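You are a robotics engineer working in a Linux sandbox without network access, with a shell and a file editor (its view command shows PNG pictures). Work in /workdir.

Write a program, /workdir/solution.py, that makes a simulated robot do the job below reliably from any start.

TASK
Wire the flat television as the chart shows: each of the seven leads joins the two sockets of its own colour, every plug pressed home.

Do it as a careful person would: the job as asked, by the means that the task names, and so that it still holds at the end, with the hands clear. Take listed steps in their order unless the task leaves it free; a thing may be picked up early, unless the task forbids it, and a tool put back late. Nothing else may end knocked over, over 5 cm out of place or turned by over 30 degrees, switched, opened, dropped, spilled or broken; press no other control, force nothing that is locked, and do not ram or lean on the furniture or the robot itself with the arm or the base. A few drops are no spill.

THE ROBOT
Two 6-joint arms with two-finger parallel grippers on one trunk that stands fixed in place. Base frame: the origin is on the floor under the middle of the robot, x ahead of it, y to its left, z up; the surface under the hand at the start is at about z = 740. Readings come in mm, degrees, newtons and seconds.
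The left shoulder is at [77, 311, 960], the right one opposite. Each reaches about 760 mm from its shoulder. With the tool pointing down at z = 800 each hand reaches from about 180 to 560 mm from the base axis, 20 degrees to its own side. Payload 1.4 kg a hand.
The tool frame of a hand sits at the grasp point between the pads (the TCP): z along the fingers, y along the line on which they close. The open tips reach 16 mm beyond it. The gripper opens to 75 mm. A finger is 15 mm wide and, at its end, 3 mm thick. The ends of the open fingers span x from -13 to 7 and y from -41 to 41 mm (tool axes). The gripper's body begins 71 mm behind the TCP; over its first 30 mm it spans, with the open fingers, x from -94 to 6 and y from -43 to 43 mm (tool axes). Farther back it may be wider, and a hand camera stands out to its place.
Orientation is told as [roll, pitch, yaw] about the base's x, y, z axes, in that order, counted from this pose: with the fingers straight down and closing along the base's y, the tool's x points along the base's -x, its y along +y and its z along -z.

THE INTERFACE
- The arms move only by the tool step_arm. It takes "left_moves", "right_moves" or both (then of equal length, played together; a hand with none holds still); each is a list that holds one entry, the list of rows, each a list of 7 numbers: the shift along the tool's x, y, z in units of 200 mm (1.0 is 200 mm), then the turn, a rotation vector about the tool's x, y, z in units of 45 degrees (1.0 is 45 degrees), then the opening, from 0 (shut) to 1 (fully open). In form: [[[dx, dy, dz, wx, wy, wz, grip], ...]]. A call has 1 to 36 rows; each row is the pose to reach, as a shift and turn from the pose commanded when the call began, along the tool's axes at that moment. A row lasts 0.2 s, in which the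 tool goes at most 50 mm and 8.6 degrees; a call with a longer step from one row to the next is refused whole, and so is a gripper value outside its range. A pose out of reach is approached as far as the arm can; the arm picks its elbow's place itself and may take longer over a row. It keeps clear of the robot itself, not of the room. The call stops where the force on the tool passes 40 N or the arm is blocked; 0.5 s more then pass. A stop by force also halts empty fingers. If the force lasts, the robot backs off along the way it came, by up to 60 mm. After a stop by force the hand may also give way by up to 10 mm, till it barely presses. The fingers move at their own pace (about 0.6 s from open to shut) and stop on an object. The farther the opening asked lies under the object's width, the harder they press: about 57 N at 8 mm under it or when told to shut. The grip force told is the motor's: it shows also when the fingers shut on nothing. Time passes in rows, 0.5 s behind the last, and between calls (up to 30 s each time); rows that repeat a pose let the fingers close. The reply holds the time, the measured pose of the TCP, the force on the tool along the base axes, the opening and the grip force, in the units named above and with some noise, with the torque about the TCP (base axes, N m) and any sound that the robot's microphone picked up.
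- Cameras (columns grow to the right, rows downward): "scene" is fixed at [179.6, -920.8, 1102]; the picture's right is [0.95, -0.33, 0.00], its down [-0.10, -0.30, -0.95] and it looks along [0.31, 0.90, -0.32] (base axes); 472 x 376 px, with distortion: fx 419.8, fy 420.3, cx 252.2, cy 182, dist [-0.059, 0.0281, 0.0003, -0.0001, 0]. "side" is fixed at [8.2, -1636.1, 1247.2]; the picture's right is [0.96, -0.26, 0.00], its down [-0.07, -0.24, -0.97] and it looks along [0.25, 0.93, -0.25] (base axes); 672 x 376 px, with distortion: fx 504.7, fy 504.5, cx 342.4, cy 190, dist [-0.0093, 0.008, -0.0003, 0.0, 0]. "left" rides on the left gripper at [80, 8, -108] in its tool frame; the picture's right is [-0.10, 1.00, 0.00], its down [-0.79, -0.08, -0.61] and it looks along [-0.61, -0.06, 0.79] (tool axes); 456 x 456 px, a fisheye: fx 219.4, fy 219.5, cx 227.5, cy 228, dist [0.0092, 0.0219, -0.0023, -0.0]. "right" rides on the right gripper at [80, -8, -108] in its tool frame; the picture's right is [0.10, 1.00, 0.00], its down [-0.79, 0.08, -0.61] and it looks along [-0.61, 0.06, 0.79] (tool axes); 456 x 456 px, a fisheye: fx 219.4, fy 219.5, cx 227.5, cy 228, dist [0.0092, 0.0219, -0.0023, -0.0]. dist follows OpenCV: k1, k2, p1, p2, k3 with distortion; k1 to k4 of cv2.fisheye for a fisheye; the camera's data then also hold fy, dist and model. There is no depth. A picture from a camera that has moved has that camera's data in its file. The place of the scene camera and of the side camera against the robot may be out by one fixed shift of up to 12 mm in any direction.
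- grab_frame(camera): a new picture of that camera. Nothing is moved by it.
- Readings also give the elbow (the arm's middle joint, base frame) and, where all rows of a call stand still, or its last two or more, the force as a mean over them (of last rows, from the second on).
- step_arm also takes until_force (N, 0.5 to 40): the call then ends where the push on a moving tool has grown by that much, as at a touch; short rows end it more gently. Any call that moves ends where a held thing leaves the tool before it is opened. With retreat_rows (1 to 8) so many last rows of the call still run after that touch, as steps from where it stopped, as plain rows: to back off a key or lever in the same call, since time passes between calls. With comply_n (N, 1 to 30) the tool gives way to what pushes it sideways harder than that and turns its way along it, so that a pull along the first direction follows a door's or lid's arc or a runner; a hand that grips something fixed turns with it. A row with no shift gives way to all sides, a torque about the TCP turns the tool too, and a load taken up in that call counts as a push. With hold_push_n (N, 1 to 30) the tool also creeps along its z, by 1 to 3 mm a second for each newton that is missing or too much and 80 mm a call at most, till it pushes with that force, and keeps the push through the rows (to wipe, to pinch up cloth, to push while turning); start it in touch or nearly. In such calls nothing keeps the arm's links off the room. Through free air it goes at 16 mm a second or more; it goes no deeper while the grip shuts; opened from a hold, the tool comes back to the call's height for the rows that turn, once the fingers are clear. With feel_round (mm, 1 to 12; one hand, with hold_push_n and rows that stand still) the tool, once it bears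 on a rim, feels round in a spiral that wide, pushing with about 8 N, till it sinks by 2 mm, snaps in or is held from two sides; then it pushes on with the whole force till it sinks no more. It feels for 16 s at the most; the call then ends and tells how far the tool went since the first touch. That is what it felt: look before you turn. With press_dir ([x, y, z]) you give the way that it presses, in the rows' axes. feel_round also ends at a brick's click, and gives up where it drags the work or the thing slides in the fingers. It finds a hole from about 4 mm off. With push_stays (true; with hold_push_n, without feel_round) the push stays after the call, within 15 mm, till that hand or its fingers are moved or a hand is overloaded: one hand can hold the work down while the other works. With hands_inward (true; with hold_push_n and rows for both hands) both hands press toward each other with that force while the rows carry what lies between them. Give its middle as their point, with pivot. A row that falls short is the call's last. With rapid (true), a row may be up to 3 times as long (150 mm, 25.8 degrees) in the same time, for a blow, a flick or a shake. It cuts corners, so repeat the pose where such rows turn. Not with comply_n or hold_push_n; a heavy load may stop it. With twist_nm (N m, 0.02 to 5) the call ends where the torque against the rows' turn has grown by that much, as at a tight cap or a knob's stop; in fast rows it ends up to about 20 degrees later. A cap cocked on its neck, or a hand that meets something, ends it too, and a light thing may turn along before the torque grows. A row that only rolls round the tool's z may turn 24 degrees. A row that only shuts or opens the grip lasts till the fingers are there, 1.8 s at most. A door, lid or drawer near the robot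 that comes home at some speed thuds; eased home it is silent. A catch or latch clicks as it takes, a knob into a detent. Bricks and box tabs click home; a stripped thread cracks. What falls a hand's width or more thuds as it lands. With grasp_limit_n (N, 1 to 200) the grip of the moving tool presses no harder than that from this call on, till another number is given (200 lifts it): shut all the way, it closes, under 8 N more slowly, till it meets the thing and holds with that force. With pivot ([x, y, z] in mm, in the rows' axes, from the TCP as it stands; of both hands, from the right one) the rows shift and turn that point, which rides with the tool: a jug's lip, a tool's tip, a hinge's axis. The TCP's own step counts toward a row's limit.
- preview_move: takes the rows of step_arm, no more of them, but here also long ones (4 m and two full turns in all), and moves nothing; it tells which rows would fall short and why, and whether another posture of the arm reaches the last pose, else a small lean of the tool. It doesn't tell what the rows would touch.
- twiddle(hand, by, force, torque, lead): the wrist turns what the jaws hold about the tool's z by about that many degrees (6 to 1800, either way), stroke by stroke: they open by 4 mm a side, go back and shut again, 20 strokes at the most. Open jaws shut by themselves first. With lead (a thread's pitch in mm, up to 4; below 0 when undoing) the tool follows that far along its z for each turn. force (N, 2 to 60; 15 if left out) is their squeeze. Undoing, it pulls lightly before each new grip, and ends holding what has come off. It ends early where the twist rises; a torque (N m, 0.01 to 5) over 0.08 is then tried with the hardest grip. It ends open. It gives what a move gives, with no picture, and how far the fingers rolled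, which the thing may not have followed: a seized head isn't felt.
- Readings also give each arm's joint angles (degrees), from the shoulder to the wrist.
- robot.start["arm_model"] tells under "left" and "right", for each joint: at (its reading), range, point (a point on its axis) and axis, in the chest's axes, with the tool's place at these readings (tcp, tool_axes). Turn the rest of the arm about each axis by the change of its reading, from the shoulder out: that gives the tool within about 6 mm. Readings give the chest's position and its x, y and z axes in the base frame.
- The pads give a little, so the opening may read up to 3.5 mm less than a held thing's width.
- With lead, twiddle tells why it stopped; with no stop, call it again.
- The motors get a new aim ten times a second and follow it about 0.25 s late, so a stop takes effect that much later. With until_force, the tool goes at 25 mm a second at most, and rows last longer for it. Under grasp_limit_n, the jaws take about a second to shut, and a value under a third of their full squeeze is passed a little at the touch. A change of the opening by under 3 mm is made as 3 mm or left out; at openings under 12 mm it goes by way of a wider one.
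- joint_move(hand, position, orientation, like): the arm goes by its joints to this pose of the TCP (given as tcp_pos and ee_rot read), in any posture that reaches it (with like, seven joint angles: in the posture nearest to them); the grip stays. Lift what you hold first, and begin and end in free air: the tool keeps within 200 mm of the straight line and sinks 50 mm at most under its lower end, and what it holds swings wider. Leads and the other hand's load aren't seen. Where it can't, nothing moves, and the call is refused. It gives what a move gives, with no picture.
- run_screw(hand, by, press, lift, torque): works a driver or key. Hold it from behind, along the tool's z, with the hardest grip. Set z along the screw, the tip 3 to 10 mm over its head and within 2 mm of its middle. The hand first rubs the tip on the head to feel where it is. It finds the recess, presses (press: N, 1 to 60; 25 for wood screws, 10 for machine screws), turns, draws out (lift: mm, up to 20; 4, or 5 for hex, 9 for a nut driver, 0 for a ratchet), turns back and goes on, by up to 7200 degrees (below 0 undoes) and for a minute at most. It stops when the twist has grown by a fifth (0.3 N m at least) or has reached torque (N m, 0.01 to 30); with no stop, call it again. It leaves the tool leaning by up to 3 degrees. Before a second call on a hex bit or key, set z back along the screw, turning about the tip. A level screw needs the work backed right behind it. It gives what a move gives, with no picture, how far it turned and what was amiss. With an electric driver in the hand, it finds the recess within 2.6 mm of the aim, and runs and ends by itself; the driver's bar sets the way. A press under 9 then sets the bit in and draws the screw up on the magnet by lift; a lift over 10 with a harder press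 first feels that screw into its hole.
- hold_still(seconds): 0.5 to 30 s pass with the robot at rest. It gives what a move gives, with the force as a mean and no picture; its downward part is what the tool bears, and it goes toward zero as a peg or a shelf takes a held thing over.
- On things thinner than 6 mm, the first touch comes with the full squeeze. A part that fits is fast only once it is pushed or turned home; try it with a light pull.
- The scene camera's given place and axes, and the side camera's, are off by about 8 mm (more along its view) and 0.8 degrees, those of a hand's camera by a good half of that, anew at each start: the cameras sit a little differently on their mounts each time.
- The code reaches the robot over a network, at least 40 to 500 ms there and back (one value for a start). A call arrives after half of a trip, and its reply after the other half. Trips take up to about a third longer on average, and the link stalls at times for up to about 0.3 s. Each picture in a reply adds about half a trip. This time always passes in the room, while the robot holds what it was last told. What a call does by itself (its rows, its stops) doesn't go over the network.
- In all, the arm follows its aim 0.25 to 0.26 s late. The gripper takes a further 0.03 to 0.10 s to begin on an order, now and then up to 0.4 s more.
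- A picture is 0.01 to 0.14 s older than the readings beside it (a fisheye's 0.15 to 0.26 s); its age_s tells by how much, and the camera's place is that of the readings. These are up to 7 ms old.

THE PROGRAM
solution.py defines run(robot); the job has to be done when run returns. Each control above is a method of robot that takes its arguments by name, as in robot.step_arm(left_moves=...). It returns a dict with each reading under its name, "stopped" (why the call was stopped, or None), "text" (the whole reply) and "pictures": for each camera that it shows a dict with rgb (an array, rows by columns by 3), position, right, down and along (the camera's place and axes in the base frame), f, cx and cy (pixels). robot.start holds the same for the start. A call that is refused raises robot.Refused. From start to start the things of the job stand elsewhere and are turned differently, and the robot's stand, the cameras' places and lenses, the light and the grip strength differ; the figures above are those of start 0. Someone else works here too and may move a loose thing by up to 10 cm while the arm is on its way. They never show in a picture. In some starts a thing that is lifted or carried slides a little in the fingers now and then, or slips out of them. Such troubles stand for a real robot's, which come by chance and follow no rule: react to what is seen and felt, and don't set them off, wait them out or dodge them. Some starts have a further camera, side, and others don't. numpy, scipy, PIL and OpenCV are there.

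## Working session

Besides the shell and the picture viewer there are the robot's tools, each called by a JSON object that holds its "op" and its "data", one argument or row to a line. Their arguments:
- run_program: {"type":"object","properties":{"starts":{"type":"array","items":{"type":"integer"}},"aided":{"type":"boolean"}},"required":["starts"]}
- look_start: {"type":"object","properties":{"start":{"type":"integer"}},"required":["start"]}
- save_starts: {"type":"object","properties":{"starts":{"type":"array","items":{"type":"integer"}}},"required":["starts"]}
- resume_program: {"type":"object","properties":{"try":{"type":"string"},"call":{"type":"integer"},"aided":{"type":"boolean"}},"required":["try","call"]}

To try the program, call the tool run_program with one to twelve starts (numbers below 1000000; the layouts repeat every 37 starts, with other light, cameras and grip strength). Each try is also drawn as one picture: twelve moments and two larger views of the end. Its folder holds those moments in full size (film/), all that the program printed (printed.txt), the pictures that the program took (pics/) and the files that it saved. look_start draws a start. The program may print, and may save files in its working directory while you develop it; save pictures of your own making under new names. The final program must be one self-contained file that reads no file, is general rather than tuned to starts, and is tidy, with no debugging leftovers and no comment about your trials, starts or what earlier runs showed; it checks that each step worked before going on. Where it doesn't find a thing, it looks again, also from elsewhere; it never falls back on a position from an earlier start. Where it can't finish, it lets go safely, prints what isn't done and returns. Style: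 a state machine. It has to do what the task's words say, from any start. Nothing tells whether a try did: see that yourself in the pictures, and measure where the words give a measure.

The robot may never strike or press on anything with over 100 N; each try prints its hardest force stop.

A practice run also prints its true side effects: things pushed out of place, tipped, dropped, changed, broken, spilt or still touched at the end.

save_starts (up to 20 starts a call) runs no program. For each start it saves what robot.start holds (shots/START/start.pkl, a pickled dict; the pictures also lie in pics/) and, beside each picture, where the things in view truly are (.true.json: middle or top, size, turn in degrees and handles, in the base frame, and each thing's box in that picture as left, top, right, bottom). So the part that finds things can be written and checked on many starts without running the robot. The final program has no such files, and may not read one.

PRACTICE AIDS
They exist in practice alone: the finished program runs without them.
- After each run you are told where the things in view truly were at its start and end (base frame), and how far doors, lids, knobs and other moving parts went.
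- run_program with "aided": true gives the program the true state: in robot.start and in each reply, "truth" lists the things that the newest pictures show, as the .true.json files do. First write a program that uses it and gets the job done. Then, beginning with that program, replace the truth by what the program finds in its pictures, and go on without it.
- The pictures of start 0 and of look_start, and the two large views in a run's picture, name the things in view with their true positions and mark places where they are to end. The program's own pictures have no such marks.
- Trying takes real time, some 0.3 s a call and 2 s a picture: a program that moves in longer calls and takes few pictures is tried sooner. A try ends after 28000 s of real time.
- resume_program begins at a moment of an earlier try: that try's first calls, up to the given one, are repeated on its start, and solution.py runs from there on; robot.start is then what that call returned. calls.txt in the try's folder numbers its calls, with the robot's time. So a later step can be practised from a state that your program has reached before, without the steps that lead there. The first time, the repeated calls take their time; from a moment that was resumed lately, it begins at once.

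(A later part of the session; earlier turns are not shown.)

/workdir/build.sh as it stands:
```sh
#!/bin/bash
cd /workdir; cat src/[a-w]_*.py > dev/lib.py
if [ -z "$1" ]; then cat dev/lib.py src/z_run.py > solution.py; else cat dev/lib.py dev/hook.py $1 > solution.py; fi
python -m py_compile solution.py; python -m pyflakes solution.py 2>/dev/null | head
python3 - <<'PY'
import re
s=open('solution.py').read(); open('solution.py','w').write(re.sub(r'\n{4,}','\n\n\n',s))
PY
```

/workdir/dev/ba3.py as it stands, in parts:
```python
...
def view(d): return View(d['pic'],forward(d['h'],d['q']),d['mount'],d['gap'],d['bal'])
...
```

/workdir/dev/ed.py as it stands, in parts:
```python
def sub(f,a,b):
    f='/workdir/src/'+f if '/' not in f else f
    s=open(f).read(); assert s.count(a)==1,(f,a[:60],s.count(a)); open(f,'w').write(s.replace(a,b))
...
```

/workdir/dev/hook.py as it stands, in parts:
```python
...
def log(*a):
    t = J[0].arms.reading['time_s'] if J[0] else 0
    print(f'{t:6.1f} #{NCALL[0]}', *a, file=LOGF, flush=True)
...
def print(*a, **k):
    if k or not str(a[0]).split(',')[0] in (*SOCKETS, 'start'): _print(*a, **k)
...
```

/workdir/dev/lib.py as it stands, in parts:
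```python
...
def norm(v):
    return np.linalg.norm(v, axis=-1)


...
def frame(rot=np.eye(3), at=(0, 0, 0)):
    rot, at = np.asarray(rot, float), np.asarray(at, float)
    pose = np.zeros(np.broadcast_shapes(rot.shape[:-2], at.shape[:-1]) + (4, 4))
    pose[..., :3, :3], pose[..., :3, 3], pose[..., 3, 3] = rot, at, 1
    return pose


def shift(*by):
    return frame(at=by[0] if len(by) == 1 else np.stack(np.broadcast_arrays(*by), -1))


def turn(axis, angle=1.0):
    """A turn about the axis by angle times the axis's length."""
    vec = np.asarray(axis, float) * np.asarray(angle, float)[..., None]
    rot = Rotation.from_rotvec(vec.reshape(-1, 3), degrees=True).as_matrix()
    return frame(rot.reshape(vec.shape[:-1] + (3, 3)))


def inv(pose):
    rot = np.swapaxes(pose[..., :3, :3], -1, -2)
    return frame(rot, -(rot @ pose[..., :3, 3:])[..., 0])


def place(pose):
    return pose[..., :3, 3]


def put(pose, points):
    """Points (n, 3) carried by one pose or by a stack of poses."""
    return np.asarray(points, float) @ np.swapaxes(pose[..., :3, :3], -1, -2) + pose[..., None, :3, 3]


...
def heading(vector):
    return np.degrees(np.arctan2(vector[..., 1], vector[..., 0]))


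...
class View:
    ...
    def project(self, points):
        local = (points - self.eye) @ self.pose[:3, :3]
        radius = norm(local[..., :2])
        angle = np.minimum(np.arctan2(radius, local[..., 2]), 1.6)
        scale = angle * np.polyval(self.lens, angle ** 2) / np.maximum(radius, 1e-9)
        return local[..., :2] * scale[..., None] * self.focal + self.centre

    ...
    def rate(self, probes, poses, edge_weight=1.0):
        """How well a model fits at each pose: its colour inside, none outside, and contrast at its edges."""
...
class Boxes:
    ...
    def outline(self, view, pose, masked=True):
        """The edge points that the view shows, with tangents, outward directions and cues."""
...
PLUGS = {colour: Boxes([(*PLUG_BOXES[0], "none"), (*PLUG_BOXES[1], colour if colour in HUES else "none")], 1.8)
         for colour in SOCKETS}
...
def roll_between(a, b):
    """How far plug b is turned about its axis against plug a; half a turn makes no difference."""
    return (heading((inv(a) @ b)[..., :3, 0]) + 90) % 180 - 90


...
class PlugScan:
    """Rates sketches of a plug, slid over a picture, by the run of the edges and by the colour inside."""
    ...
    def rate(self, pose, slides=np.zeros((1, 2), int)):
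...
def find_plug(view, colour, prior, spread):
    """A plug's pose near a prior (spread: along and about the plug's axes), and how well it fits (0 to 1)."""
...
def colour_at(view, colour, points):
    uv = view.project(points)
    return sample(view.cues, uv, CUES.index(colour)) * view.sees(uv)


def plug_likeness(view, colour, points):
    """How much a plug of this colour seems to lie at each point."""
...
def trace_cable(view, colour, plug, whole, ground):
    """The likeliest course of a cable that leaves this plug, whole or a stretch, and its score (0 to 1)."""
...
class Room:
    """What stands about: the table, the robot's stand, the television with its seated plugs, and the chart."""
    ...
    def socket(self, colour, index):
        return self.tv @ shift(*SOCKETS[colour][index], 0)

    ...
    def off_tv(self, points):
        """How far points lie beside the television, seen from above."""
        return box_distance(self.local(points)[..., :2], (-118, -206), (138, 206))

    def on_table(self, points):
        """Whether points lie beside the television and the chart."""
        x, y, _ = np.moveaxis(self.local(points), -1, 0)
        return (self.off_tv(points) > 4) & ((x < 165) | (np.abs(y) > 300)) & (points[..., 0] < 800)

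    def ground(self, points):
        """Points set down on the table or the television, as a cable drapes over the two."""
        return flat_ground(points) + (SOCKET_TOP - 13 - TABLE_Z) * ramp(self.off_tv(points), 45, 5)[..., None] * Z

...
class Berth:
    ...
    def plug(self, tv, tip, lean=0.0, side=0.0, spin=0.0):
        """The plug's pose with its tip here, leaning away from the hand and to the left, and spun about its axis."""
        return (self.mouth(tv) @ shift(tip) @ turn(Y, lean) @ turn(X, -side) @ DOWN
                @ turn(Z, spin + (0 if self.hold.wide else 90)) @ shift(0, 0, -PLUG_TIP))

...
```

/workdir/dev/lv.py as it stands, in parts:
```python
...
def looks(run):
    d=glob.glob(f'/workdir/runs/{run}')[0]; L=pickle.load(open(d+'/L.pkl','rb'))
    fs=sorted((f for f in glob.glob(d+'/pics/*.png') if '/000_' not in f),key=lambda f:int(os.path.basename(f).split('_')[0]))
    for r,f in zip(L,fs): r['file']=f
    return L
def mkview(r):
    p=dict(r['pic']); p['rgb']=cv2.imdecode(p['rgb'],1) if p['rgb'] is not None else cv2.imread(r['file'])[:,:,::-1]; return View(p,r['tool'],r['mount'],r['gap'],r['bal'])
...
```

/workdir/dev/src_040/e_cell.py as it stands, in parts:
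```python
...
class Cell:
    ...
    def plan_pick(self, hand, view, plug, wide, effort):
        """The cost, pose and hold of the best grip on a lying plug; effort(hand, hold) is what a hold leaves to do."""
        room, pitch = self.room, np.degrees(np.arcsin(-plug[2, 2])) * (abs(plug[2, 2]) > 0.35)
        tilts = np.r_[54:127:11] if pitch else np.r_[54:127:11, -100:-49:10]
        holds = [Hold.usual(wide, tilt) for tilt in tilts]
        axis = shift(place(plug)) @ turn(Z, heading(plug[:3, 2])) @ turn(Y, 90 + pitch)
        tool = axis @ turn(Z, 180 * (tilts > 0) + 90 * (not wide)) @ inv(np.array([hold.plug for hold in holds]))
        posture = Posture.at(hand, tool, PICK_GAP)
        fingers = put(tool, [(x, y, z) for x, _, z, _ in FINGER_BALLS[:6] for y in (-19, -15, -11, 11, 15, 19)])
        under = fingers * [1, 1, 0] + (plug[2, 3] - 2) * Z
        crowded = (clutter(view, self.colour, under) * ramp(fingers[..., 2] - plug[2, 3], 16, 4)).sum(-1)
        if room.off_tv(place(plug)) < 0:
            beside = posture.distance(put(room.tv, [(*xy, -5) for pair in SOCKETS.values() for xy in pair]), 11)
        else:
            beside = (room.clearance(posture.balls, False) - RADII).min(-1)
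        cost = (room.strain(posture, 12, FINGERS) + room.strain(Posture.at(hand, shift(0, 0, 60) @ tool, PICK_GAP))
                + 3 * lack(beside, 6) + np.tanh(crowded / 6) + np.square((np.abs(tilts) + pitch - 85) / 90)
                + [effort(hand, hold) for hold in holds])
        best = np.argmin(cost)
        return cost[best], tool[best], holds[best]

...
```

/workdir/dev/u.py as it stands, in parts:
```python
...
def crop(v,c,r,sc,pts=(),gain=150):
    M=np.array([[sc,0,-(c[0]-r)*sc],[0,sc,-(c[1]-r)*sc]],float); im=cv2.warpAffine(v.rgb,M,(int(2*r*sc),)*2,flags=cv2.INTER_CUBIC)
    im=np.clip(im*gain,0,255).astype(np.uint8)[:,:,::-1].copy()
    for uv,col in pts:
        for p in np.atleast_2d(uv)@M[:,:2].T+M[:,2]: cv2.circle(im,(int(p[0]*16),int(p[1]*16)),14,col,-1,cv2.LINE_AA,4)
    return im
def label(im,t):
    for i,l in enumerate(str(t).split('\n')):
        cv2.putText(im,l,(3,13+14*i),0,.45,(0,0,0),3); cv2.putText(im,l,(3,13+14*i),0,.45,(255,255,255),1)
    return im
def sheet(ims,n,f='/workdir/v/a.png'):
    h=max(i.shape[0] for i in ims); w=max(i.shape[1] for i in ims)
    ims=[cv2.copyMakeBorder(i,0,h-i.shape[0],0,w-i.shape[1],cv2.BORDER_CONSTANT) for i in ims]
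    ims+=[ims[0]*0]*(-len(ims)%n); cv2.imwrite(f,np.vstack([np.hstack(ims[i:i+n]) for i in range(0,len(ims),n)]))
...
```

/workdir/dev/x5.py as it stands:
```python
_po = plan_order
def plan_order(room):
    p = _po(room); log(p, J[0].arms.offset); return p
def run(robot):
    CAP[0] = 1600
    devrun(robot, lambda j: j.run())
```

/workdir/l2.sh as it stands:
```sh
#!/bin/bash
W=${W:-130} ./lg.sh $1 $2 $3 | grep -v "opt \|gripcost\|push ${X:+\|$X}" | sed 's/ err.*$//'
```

View /workdir/v/a.png

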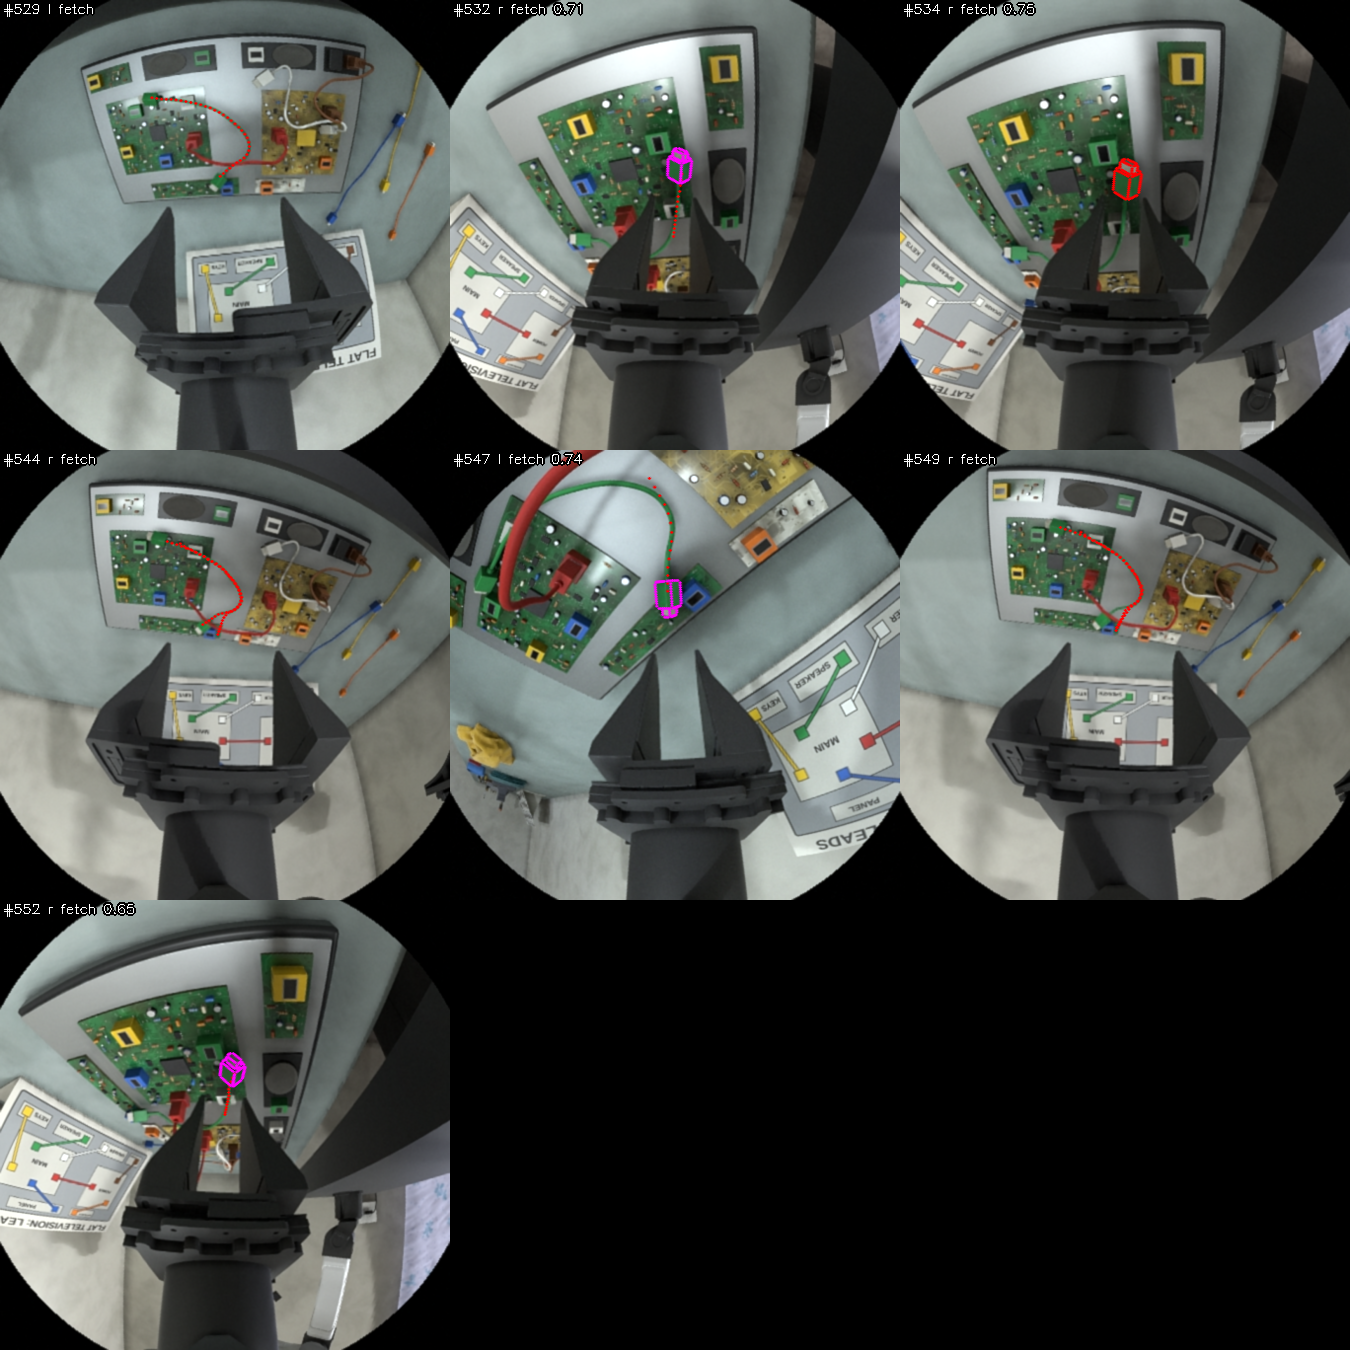

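```bash
cd /workdir/dev && python - <<'E'
from ed import sub
sub('../src/e_cell.py','''        axis = shift(place(plug)) @ turn(Z, heading(plug[:3, 2])) @ turn(Y, 90 + pitch)
        tool = axis @ turn(Z, 180 * (tilts > 0) + 90 * (not wide)) @ inv(np.array([hold.plug for hold in holds]))
''','''        flat = shift(place(plug)) @ turn(Z, heading(plug[:3, 2])) @ turn(Y, 90 + pitch) @ turn(Z, 90 * (not wide))
        roll = roll_between(flat, plug)
        rolls = 180 * (tilts > 0) + 0.6 * roll * (abs(roll) > 28)
        tool = flat @ turn(Z, rolls) @ inv(np.array([hold.plug for hold in holds]))
''')
E
cd ..; X="tip \|offer\|lower\|tv \|pick\|RECOVER\|rise" ./l2.sh 042_1 895 1045 | grep -v "TEXT" | cut -c1-90 | head -70; R=228 S=400 N=4 python dev/lv.py 042_1:905-909,918-920,932-936,955-960,1015-1020
```

```text
#895 PRESS True
#895 RELEASE orange left ('left', ('orange', 0), -90, False) {'left': (51, 4, 'n')}
#896 grip left 26 gap 25.9 z [398.4 231.9 800.5]
#898 FETCH white left ('left', ('white', 1), -90, False) {}
#900 lead white 0.41 [199. 256.5 744.] [216.3 26. 744.]
#900 lead white 0.54 [313. 32. 770.5] [231.9 75.2 770.5]
#902 lead white 0.59 [216.5 -156.6 744.] [224.4 77. 744.]
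#902 lead white 0.62 [238. 82.7 770.5] [215.1 -144.1 770.5]
#904 lead white 0.59 [344.4 285.9 744.] [237.7 141.3 744.]
#904 lead white 0.64 [226.8 -164. 757.6] [224.8 71.1 770.5]
#906 lead white 0.37 [475.5 -39. 744.] [465. -269.9 744.]
#909 SETBACK the lead is no longer there
#909 FETCH white left ('left', ('white', 1), -90, False) {}
#911 lead white 0.41 [186.2 242.1 744.] [219. 25.7 744.]
#911 lead white 0.54 [270. 128.8 770.5] [216.8 -68.5 770.5]
#913 lead white 0.63 [237.8 307.9 744.] [228.4 78.8 744.]
#913 lead white 0.64 [275.3 124.5 770.5] [238.3 310.2 749.]
#915 lead white 0.39 [199. 28.4 744.] [293.6 -128.9 744.]
#917 lead white 0.53 [200.4 255.4 744.] [215.2 21.7 744.]
#917 lead white 0.61 [236.1 204.3 770.5] [223.2 -27.1 770.5]
#920 SETBACK the lead is no longer there
#920 FETCH white left ('left', ('white', 1), -90, False) {}
#922 lead white 0.61 [266.1 194.4 770.5] [213.1 20.8 770.5]
#924 lead white 0.56 [199. 247.7 744.] [216.9 16.9 744.]
#924 lead white 0.61 [237.9 206.1 770.5] [226.9 -23.9 770.5]
#926 lead white 0.5 [477.3 -32.4 744.] [451.3 -260.4 744.]
#928 lead white 0.51 [346.4 284.1 744.] [237.5 140.3 744.]
#928 lead white 0.57 [279.4 19.1 770.5] [219.3 -94.8 770.5]
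#930 lead white 0.51 [475. 65.2 744.] [379.1 258.8 744.]
#933 lead white 0.99 [227.3 -47.1 770.5] [227.2 -137.6 770.5]
#933 plug r 0.31 [22.4 8.4 86.4] -107 48 d [7.3 -24.7 11.5 -25.3 -7.7 -33.8]
#933 plug r 0.31 [21.8 8.6 88.6] -110 48 d [7.8 -26.8 12.4 -27.4 -8.3 -33.1]
#933 plug r 0.27 [29.3 -0.6 68.8] -133 -77 d [-5.6 -8.4 -2.2 -18.1 23.6 -47.]
#933 plug r 0.14 [33.3 -6.4 58.9] 139 -16 d [-2.6 0.7 10.6 -12.8 -15.6 6.8]
#933 plug r 0.27 [35.8 -0.9 45.1] 157 -6 d [8.6 13.8 0.2 -45. -19.9 -53.2]
#933 plug r 0.14 [36. 6.8 55.] 131 70 d [-4.3 4.1 4.3 -28.6 -13.6 -27.6]
#933 plug r 0.22 [26.5 -4.1 80.3] -36 6 d [-6. -6.6 20.8 3. 4.8 85.2]
#933 plug r 0.25 [29.4 2.7 67.9] -22 27 d [-3.5 -5.1 5.7 -2.9 -0.3 -12.2]
#933 plug r 0.16 [24.1 -8.6 92.5] 94 -4 d [11.9 -12.3 31.4 -45.4 17.2 67.7]
#933 plug r 0.19 [26.7 -6.9 83.4] 6 6 d [0.5 -25.8 5.9 37.4 -22.3 39.1]
#933 plug r 0.28 [25.3 12. 75.9] 73 -27 d [-4.2 -18. 2.9 -32.6 -20. 74.4]
#935 plug r 0.19 [18.5 11.2 58.5] -104 -65 d [10.3 -24.5 -0.6 -14.5 4.3 24.2]
#937 plug r 0.26 [15.3 9.4 52.] -89 -88 d [8.6 -32. 2.9 1.2 5.3 1.6]
#939 plug r 0.34 [16. 7.8 38.6] -89 -88 d [8. -29.4 0.5 1.6 3.2 1.9]
#940 grip right 0 gap 0.0 z [227.8 -30.5 784.]
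#941 grip right 26.0 gap 25.9 z [227.5 -30.5 784.5]
#942 SETBACK the plug is not well between the fingers
#943 FETCH white left ('left', ('white', 1), -90, False) {}
#945 lead white 0.3 [488.2 -48.7 744.] [271.5 19.6 744.]
#945 lead white 0.49 [263.5 20.6 770.5] [217.9 229.4 770.5]
#945 lead white 0.43 [472.2 162.4 744.] [476.2 85.2 744.]
#947 lead white 0.46 [200.1 254.9 744.] [218.3 23.7 744.]
#947 lead white 0.61 [237.7 205.9 770.5] [226.7 -25.5 770.5]
#949 lead white 0.59 [343.7 286.5 744.] [235.1 140.8 744.]
#949 lead white 0.62 [238. 72.4 770.5] [228.1 -155. 763.5]
#951 lead white 0.43 [475.3 -37.5 744.] [444. -264.4 744.]
#954 lead white 0.85 [228.1 -130. 770.5] [225.1 -40.3 770.5]
#954 plug l 0.17 [45.6 1.8 56.9] -67 0 d [-3. -1.8 5.5 -1.7 -19.5 88.7]
#954 plug l 0.27 [59.9 3.6 61.7] -93 -65 d [0.4 -9.3 -7.1 -16.3 -4.4 23.9]
#954 plug l 0.42 [39.8 7.4 60.5] -53 -2 d [-11.6 -4.2 5.5 6.6 5. 79.4]
#954 plug l 0.45 [46.3 0.5 104.3] 140 21 d [11.6 -48.4 9.9 10.1 -29.4 -51.1]
#954 plug l 0.31 [36.8 12.6 34.3] 97 -33 d [-12.4 22. -4.7 21.9 31.5 54.2]
#954 plug l 0.40 [48. 2.8 87.5] 49 20 d [7.8 -32.3 -6. 17.5 39.7 32.9]
#954 plug l 0.42 [56.6 -1.2 87.3] -58 88 d [-5.6 -23.5 24.2 -24.3 -9.7 3.]
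#954 plug l 0.28 [38.4 3.4 68.3] -25 -17 d [-15.2 -6.7 9.6 -31.6 -29.4 -97.9]
#954 plug l 0.23 [58.6 4.9 60.8] -24 -89 d [-5.1 -8.2 3.5 -7.3 7. -47.6]
#954 plug l 0.15 [69.1 -4.2 81.2] 82 40 d [13.3 -16.6 26.2 -33.5 10.2 -62.4]
#954 plug l 0.29 [55.2 -3.4 71.2] 68 -65 d [5. -8.5 16.6 -18.4 -31.2 52.1]
#956 plug l 0.39 [25.6 -5.5 64.5] -73 -88 d [-7.2 -28.6 2.2 5.7 -10.2 1.2]
#958 plug l 0.42 [22.2 -5.6 50.] -77 -90 d [-6.7 -29.1 2.2 3.2 -9.3 0.2]
```

View /workdir/v/a.png

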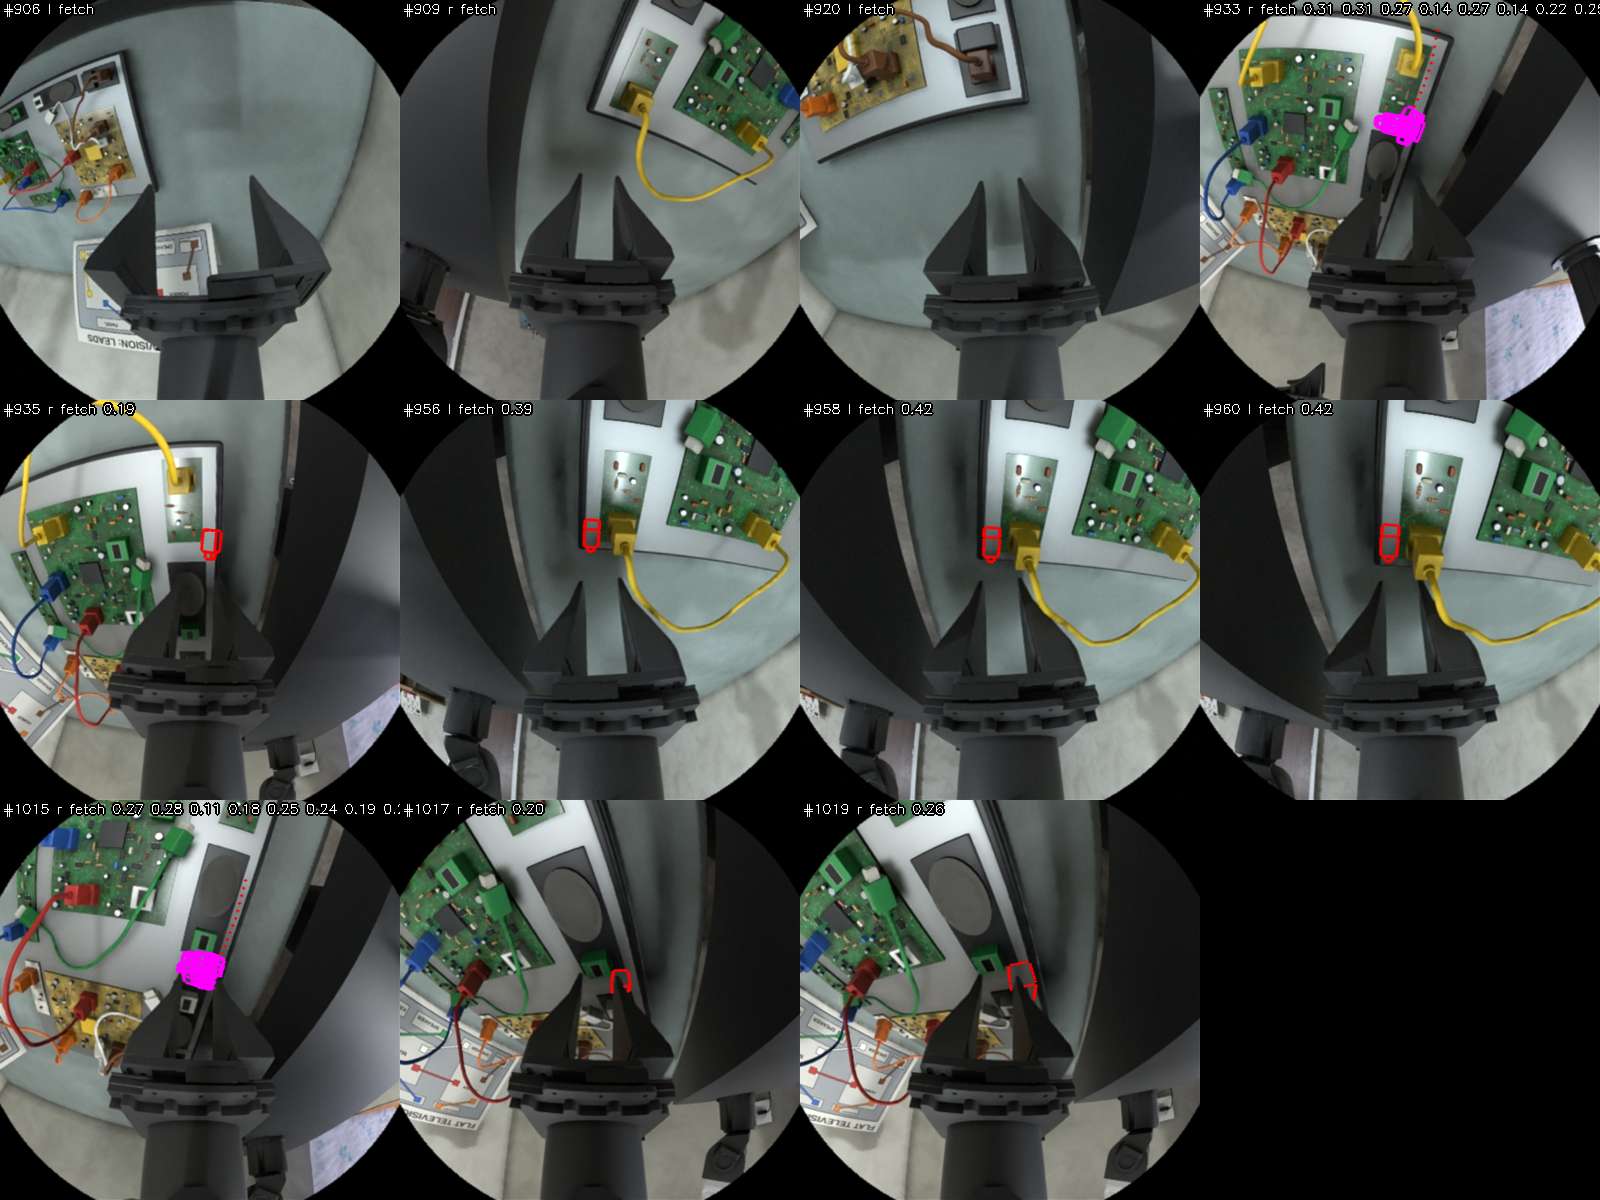

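```bash
cd /workdir && ./build.sh dev/x5.py && cd dev && cat > w1.py <<'E'
from lv import *
import lib
def cands(view,colour,allowed,ground,whole,N=8):
    grid = np.stack(np.meshgrid(np.arange(130, 800, 3.0), np.arange(-700, 740, 3.0), 0, indexing="ij"), -1)
    grid = ground(grid[:, :, 0]) + 9 * Z
    smooth = ndimage.uniform_filter(colour_at(view, colour, grid), 3)
    spots = grid[(smooth > ndimage.uniform_filter(smooth, 13) + 0.06) & allowed(grid) & (norm(grid - view.eye) < 600)]
    likeness = plug_likeness(view, colour, spots) * (np.hypot(spots[:, 0] - 60, np.abs(spots[:, 1]) - 300) < 590); out=[]
    for _ in range(N):
        if likeness.max(initial=0) < 0.3: break
        near = norm(spots - spots[np.argmax(likeness)])
        plug = np.average(spots[near < 16], 0, likeness[near < 16] ** 3)
        path, score = trace_cable(view, colour, plug, whole, ground)
        out.append((path,score,likeness.max(),allowed(path).mean())); likeness = likeness * (near > 20)
    return out
run,ns=sys.argv[1].split(':'); L=looks(run.replace('_','_start')); ims=[]
for r in L:
    if str(r['n']) not in ns.split(','): continue
    v=mkview(r); room=Room(); room.tv=r['tv']; colour='white'
    alike=[place(room.socket('white',i)) for i in (0,1)]
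    def anywhere(points):
        free, off = norm(points[..., None, :] - alike).min(-1) > 17, room.off_tv(points)
        return free & (room.on_table(points) | (off < 40)) & ((colour != "white") | (np.abs(off + 11) > 14))
    C=cands(v,colour,anywhere,room.ground,True); c=v.project(place(room.tv)); sc=2; rad=130
    im=crop(v,c,rad,sc,[(v.project(p),(0,0,255)) for p,*_ in C],130)
    for i,(p,s,l,a) in enumerate(C):
        u=(v.project(p[0])-c+rad)*sc; cv2.putText(im,str(i),tuple(int(x) for x in u),0,.6,(255,0,255),2)
    print(r['n'],*['%d: %.2f %.2f %.2f |'%(i,s,l,a) for i,(p,s,l,a) in enumerate(C)]); ims.append(label(im,r['n']))
sheet(ims,3)
E
python w1.py 042_1:529,544,900,902,904,913
```

```text
529 0: 0.76 1.00 0.03 | 1: 0.87 1.00 0.03 | 2: 0.58 1.00 0.94 | 3: 0.30 1.00 0.49 | 4: 0.50 1.00 0.91 | 5: 0.70 1.00 0.66 | 6: 0.27 1.00 0.43 | 7: 0.25 1.00 0.54 |
544 0: 0.63 1.00 0.03 | 1: 0.30 1.00 0.89 | 2: 0.38 1.00 0.66 | 3: 0.48 1.00 0.29 | 4: 0.38 1.00 0.51 | 5: 0.42 1.00 1.00 | 6: 0.38 1.00 0.89 | 7: 0.29 1.00 0.86 |
900 0: 0.35 1.00 0.86 | 1: 0.45 1.00 0.91 | 2: 0.46 1.00 0.91 | 3: 0.49 1.00 0.91 | 4: 0.66 1.00 0.40 | 5: 0.49 1.00 0.91 | 6: 0.53 1.00 0.91 | 7: 0.54 1.00 0.91 |
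902 0: 0.87 1.00 0.06 | 1: 0.44 1.00 0.69 | 2: 0.41 1.00 0.86 | 3: 0.45 1.00 0.91 | 4: 0.38 1.00 0.91 | 5: 0.27 1.00 0.49 | 6: 0.50 1.00 0.91 | 7: 0.66 1.00 0.57 |
904 0: 0.88 1.00 0.11 | 1: 0.46 1.00 0.89 | 2: 0.35 1.00 0.86 | 3: 0.64 1.00 0.60 | 4: 0.35 1.00 0.86 | 5: 0.75 1.00 0.69 | 6: 0.28 1.00 0.89 | 7: 0.62 1.00 0.54 |
913 0: 0.81 1.00 0.29 | 1: 0.38 1.00 0.89 | 2: 0.34 1.00 0.86 | 3: 0.52 1.00 0.89 | 4: 0.30 1.00 0.89 | 5: 0.76 1.00 0.69 | 6: 0.70 1.00 0.54 | 7: 0.72 1.00 0.80 |
```

View /workdir/v/a.png

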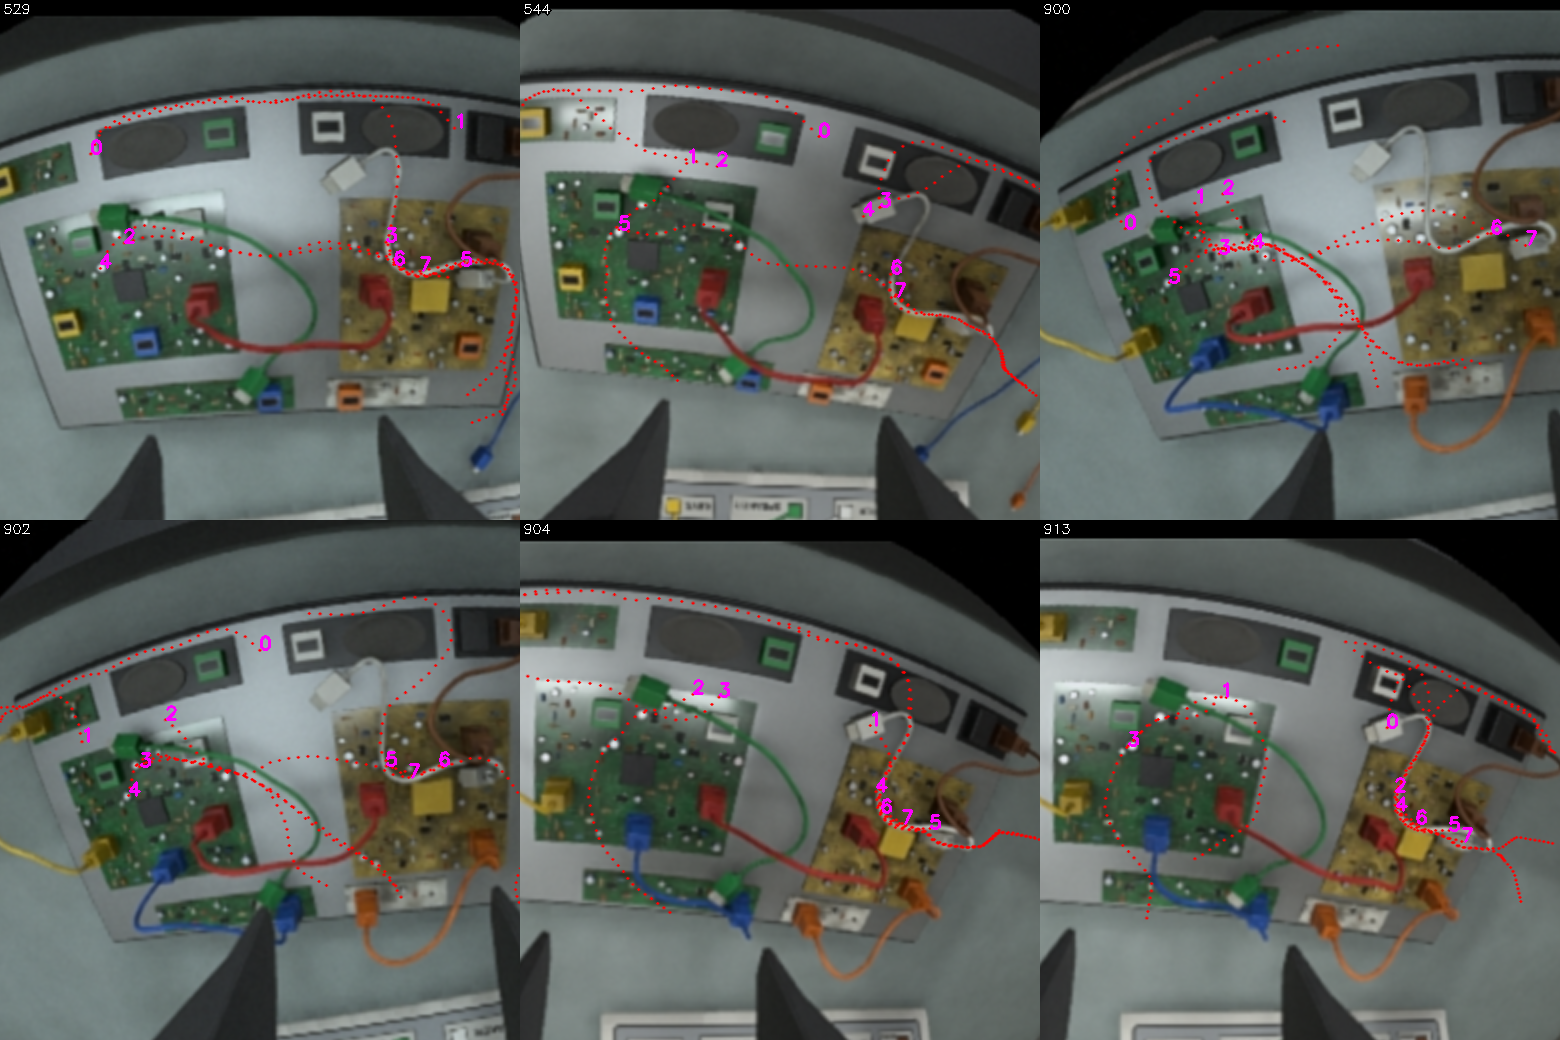

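```bash
cd /workdir && python - <<'E'
import glob,re,os
n=0
for d in sorted(glob.glob('runs/0[34]*')):
    b=os.path.basename(d)
    if not os.path.exists(d+'/log.txt') or b[:3] in('033','037','038','039') or b in('042_start1','042_start2','042_start3','042_start4') or b<'032': continue
    L=open(d+'/log.txt').read().split('\n'); n+=1; st='';ev=[]
    for i,l in enumerate(L):
        m=re.match(r' *[\d.]+ #(\d+) (FETCH|TAKE_\w+|SEAT|UNPLUG|LAY_DOWN) (\w+)',l)
        if m: st=m.group(2)+' '+m.group(3)
        if 'SETBACK' in l and ('left the tool' in l or 'slipped' in l):
            nxt=[x for x in L[i:] if re.match(r' *[\d.]+ #(\d+) (FETCH|TAKE_\w+|SEAT|UNPLUG|LAY_DOWN)',x)][:1]
            g=[x for x in L[i:] if ' grip ' in x and ' 0 gap' in x][:1]
            ev.append(st+'->'+(nxt[0].split()[2] if nxt else '')+(' z%s'%g[0].split()[-1].strip(']') if g and nxt and 'FETCH' in nxt[0] else ''))
    if ev: print(b[:3],b[9:],ev)
print(n)
E
grep -h "left the tool\|slipped" runs/041*/printed.txt
```

```text
032 5 ['FETCH red->FETCH z758.6', 'FETCH brown->FETCH z757.9']
034 3 ['TAKE_OVER yellow->TAKE_OVER']
034 5 ['FETCH green->FETCH z754.6']
036 42 ['FETCH brown->FETCH z']
036 51 ['TAKE_HANGING white->FETCH z785.9']
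042 23 ['SEAT brown->TAKE_OVER']
60
brown, take_over: a move was stopped (stopped in row 12 (right hand): the held thing left the tool; the commanded pose is now the measured one)
white, fetch: a move was stopped (stopped in row 5 (right hand): the held thing left the tool; the commanded pose is now the measured one)
```

```bash
cd /workdir/dev && cat > w2.py <<'E'
from lv import *
def loose(view,colour,cells,allowed,ground,N=8):
    scan=PlugScan(view,colour); slides=np.stack(np.meshgrid(*[np.arange(-30,31,1)]*2),-1).reshape(-1,2); C=[]
    for cell in cells:
        ray=view.ray(view.project(cell)+slides); P=view.eye+ray*((cell[2]-view.eye[2])/ray[:,2:])
        ok=(np.abs(P-cell).max(-1)<36)&allowed(P)
        if not ok.any(): continue
        best=(0,)
        for yaw,roll in product(range(0,360,12),(0,90)):
            pose=shift(cell)@turn(Z,yaw)@turn(Y,90)@turn(Z,roll)
            s=scan.rate(pose,slides[ok])
            if s.max()>best[0]: best=s.max(),frame(pose[:3,:3],P[ok][s.argmax()])
        if best[0]>0: C.append(best)
    C.sort(key=lambda c:-c[0]); out=[]
    for s,p in C[:N]:
        q,f=find_plug(view,colour,p,(3.5,3.5,3.5,10,10,30)); out.append((s,f,q))
    return out
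ims=[]
for a in sys.argv[1:]:
  run,ns=a.split(':'); L=looks(run.replace('_','_start'))
  for r in L:
    if str(r['n']) not in ns.split(','): continue
    v=mkview(r); room=Room(); room.tv=r['tv']; colour='white'; t=time.time()
    alike=[place(room.socket('white',i)) for i in (0,1)]
    cells=room.ground(put(room.tv,[(x,y,0) for x in range(-95,140,70) for y in range(-175,200,70)]))+9*Z
    C=loose(v,colour,cells,lambda p:norm(p[:,None]-alike).min(-1)>17,room.ground); c=v.project(place(room.tv)); sc=2; rad=130
    im=crop(v,c,rad,sc,[(v.project(put(p,PLUGS[colour].outline(v,p)[0][::2])),(0,0,255)) for *_,p in C],130)
    for i,(s,f,p) in enumerate(C):
        u=(v.project(place(p))-c+rad)*sc+12; cv2.putText(im,str(i),tuple(int(x) for x in u),0,.6,(255,0,255),2)
    print(r['n'],*['%d: %.2f %.2f |'%(i,s,f) for i,(s,f,p) in enumerate(C)],round(time.time()-t,1)); ims.append(label(im,r['n']))
sheet(ims,3)
E
python w2.py 042_1:529,544,900,902,904,913
```

```text
529 0: 0.58 0.66 | 1: 0.38 0.19 | 2: 0.37 0.36 | 3: 0.36 0.15 | 4: 0.36 0.21 | 5: 0.34 0.21 | 6: 0.34 0.26 | 7: 0.34 0.17 | 3.4
544 0: 0.43 0.24 | 1: 0.41 0.20 | 2: 0.40 0.16 | 3: 0.38 0.35 | 4: 0.37 0.31 | 5: 0.37 0.68 | 6: 0.33 0.38 | 7: 0.33 0.42 | 3.3
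900 0: 0.39 0.36 | 1: 0.36 0.18 | 2: 0.35 0.14 | 3: 0.35 0.14 | 4: 0.34 0.13 | 5: 0.34 0.31 | 6: 0.33 0.21 | 7: 0.33 0.24 | 3.3
902 0: 0.46 0.51 | 1: 0.37 0.31 | 2: 0.36 0.25 | 3: 0.36 0.26 | 4: 0.34 0.10 | 5: 0.34 0.29 | 6: 0.34 0.07 | 7: 0.33 0.26 | 3.2
904 0: 0.41 0.41 | 1: 0.41 0.50 | 2: 0.40 0.24 | 3: 0.36 0.37 | 4: 0.35 0.36 | 5: 0.35 0.21 | 6: 0.35 0.16 | 7: 0.34 0.20 | 3.1
913 0: 0.41 0.45 | 1: 0.38 0.23 | 2: 0.37 0.24 | 3: 0.36 0.41 | 4: 0.35 0.28 | 5: 0.34 0.17 | 6: 0.33 0.34 | 7: 0.33 0.14 | 3.1
```

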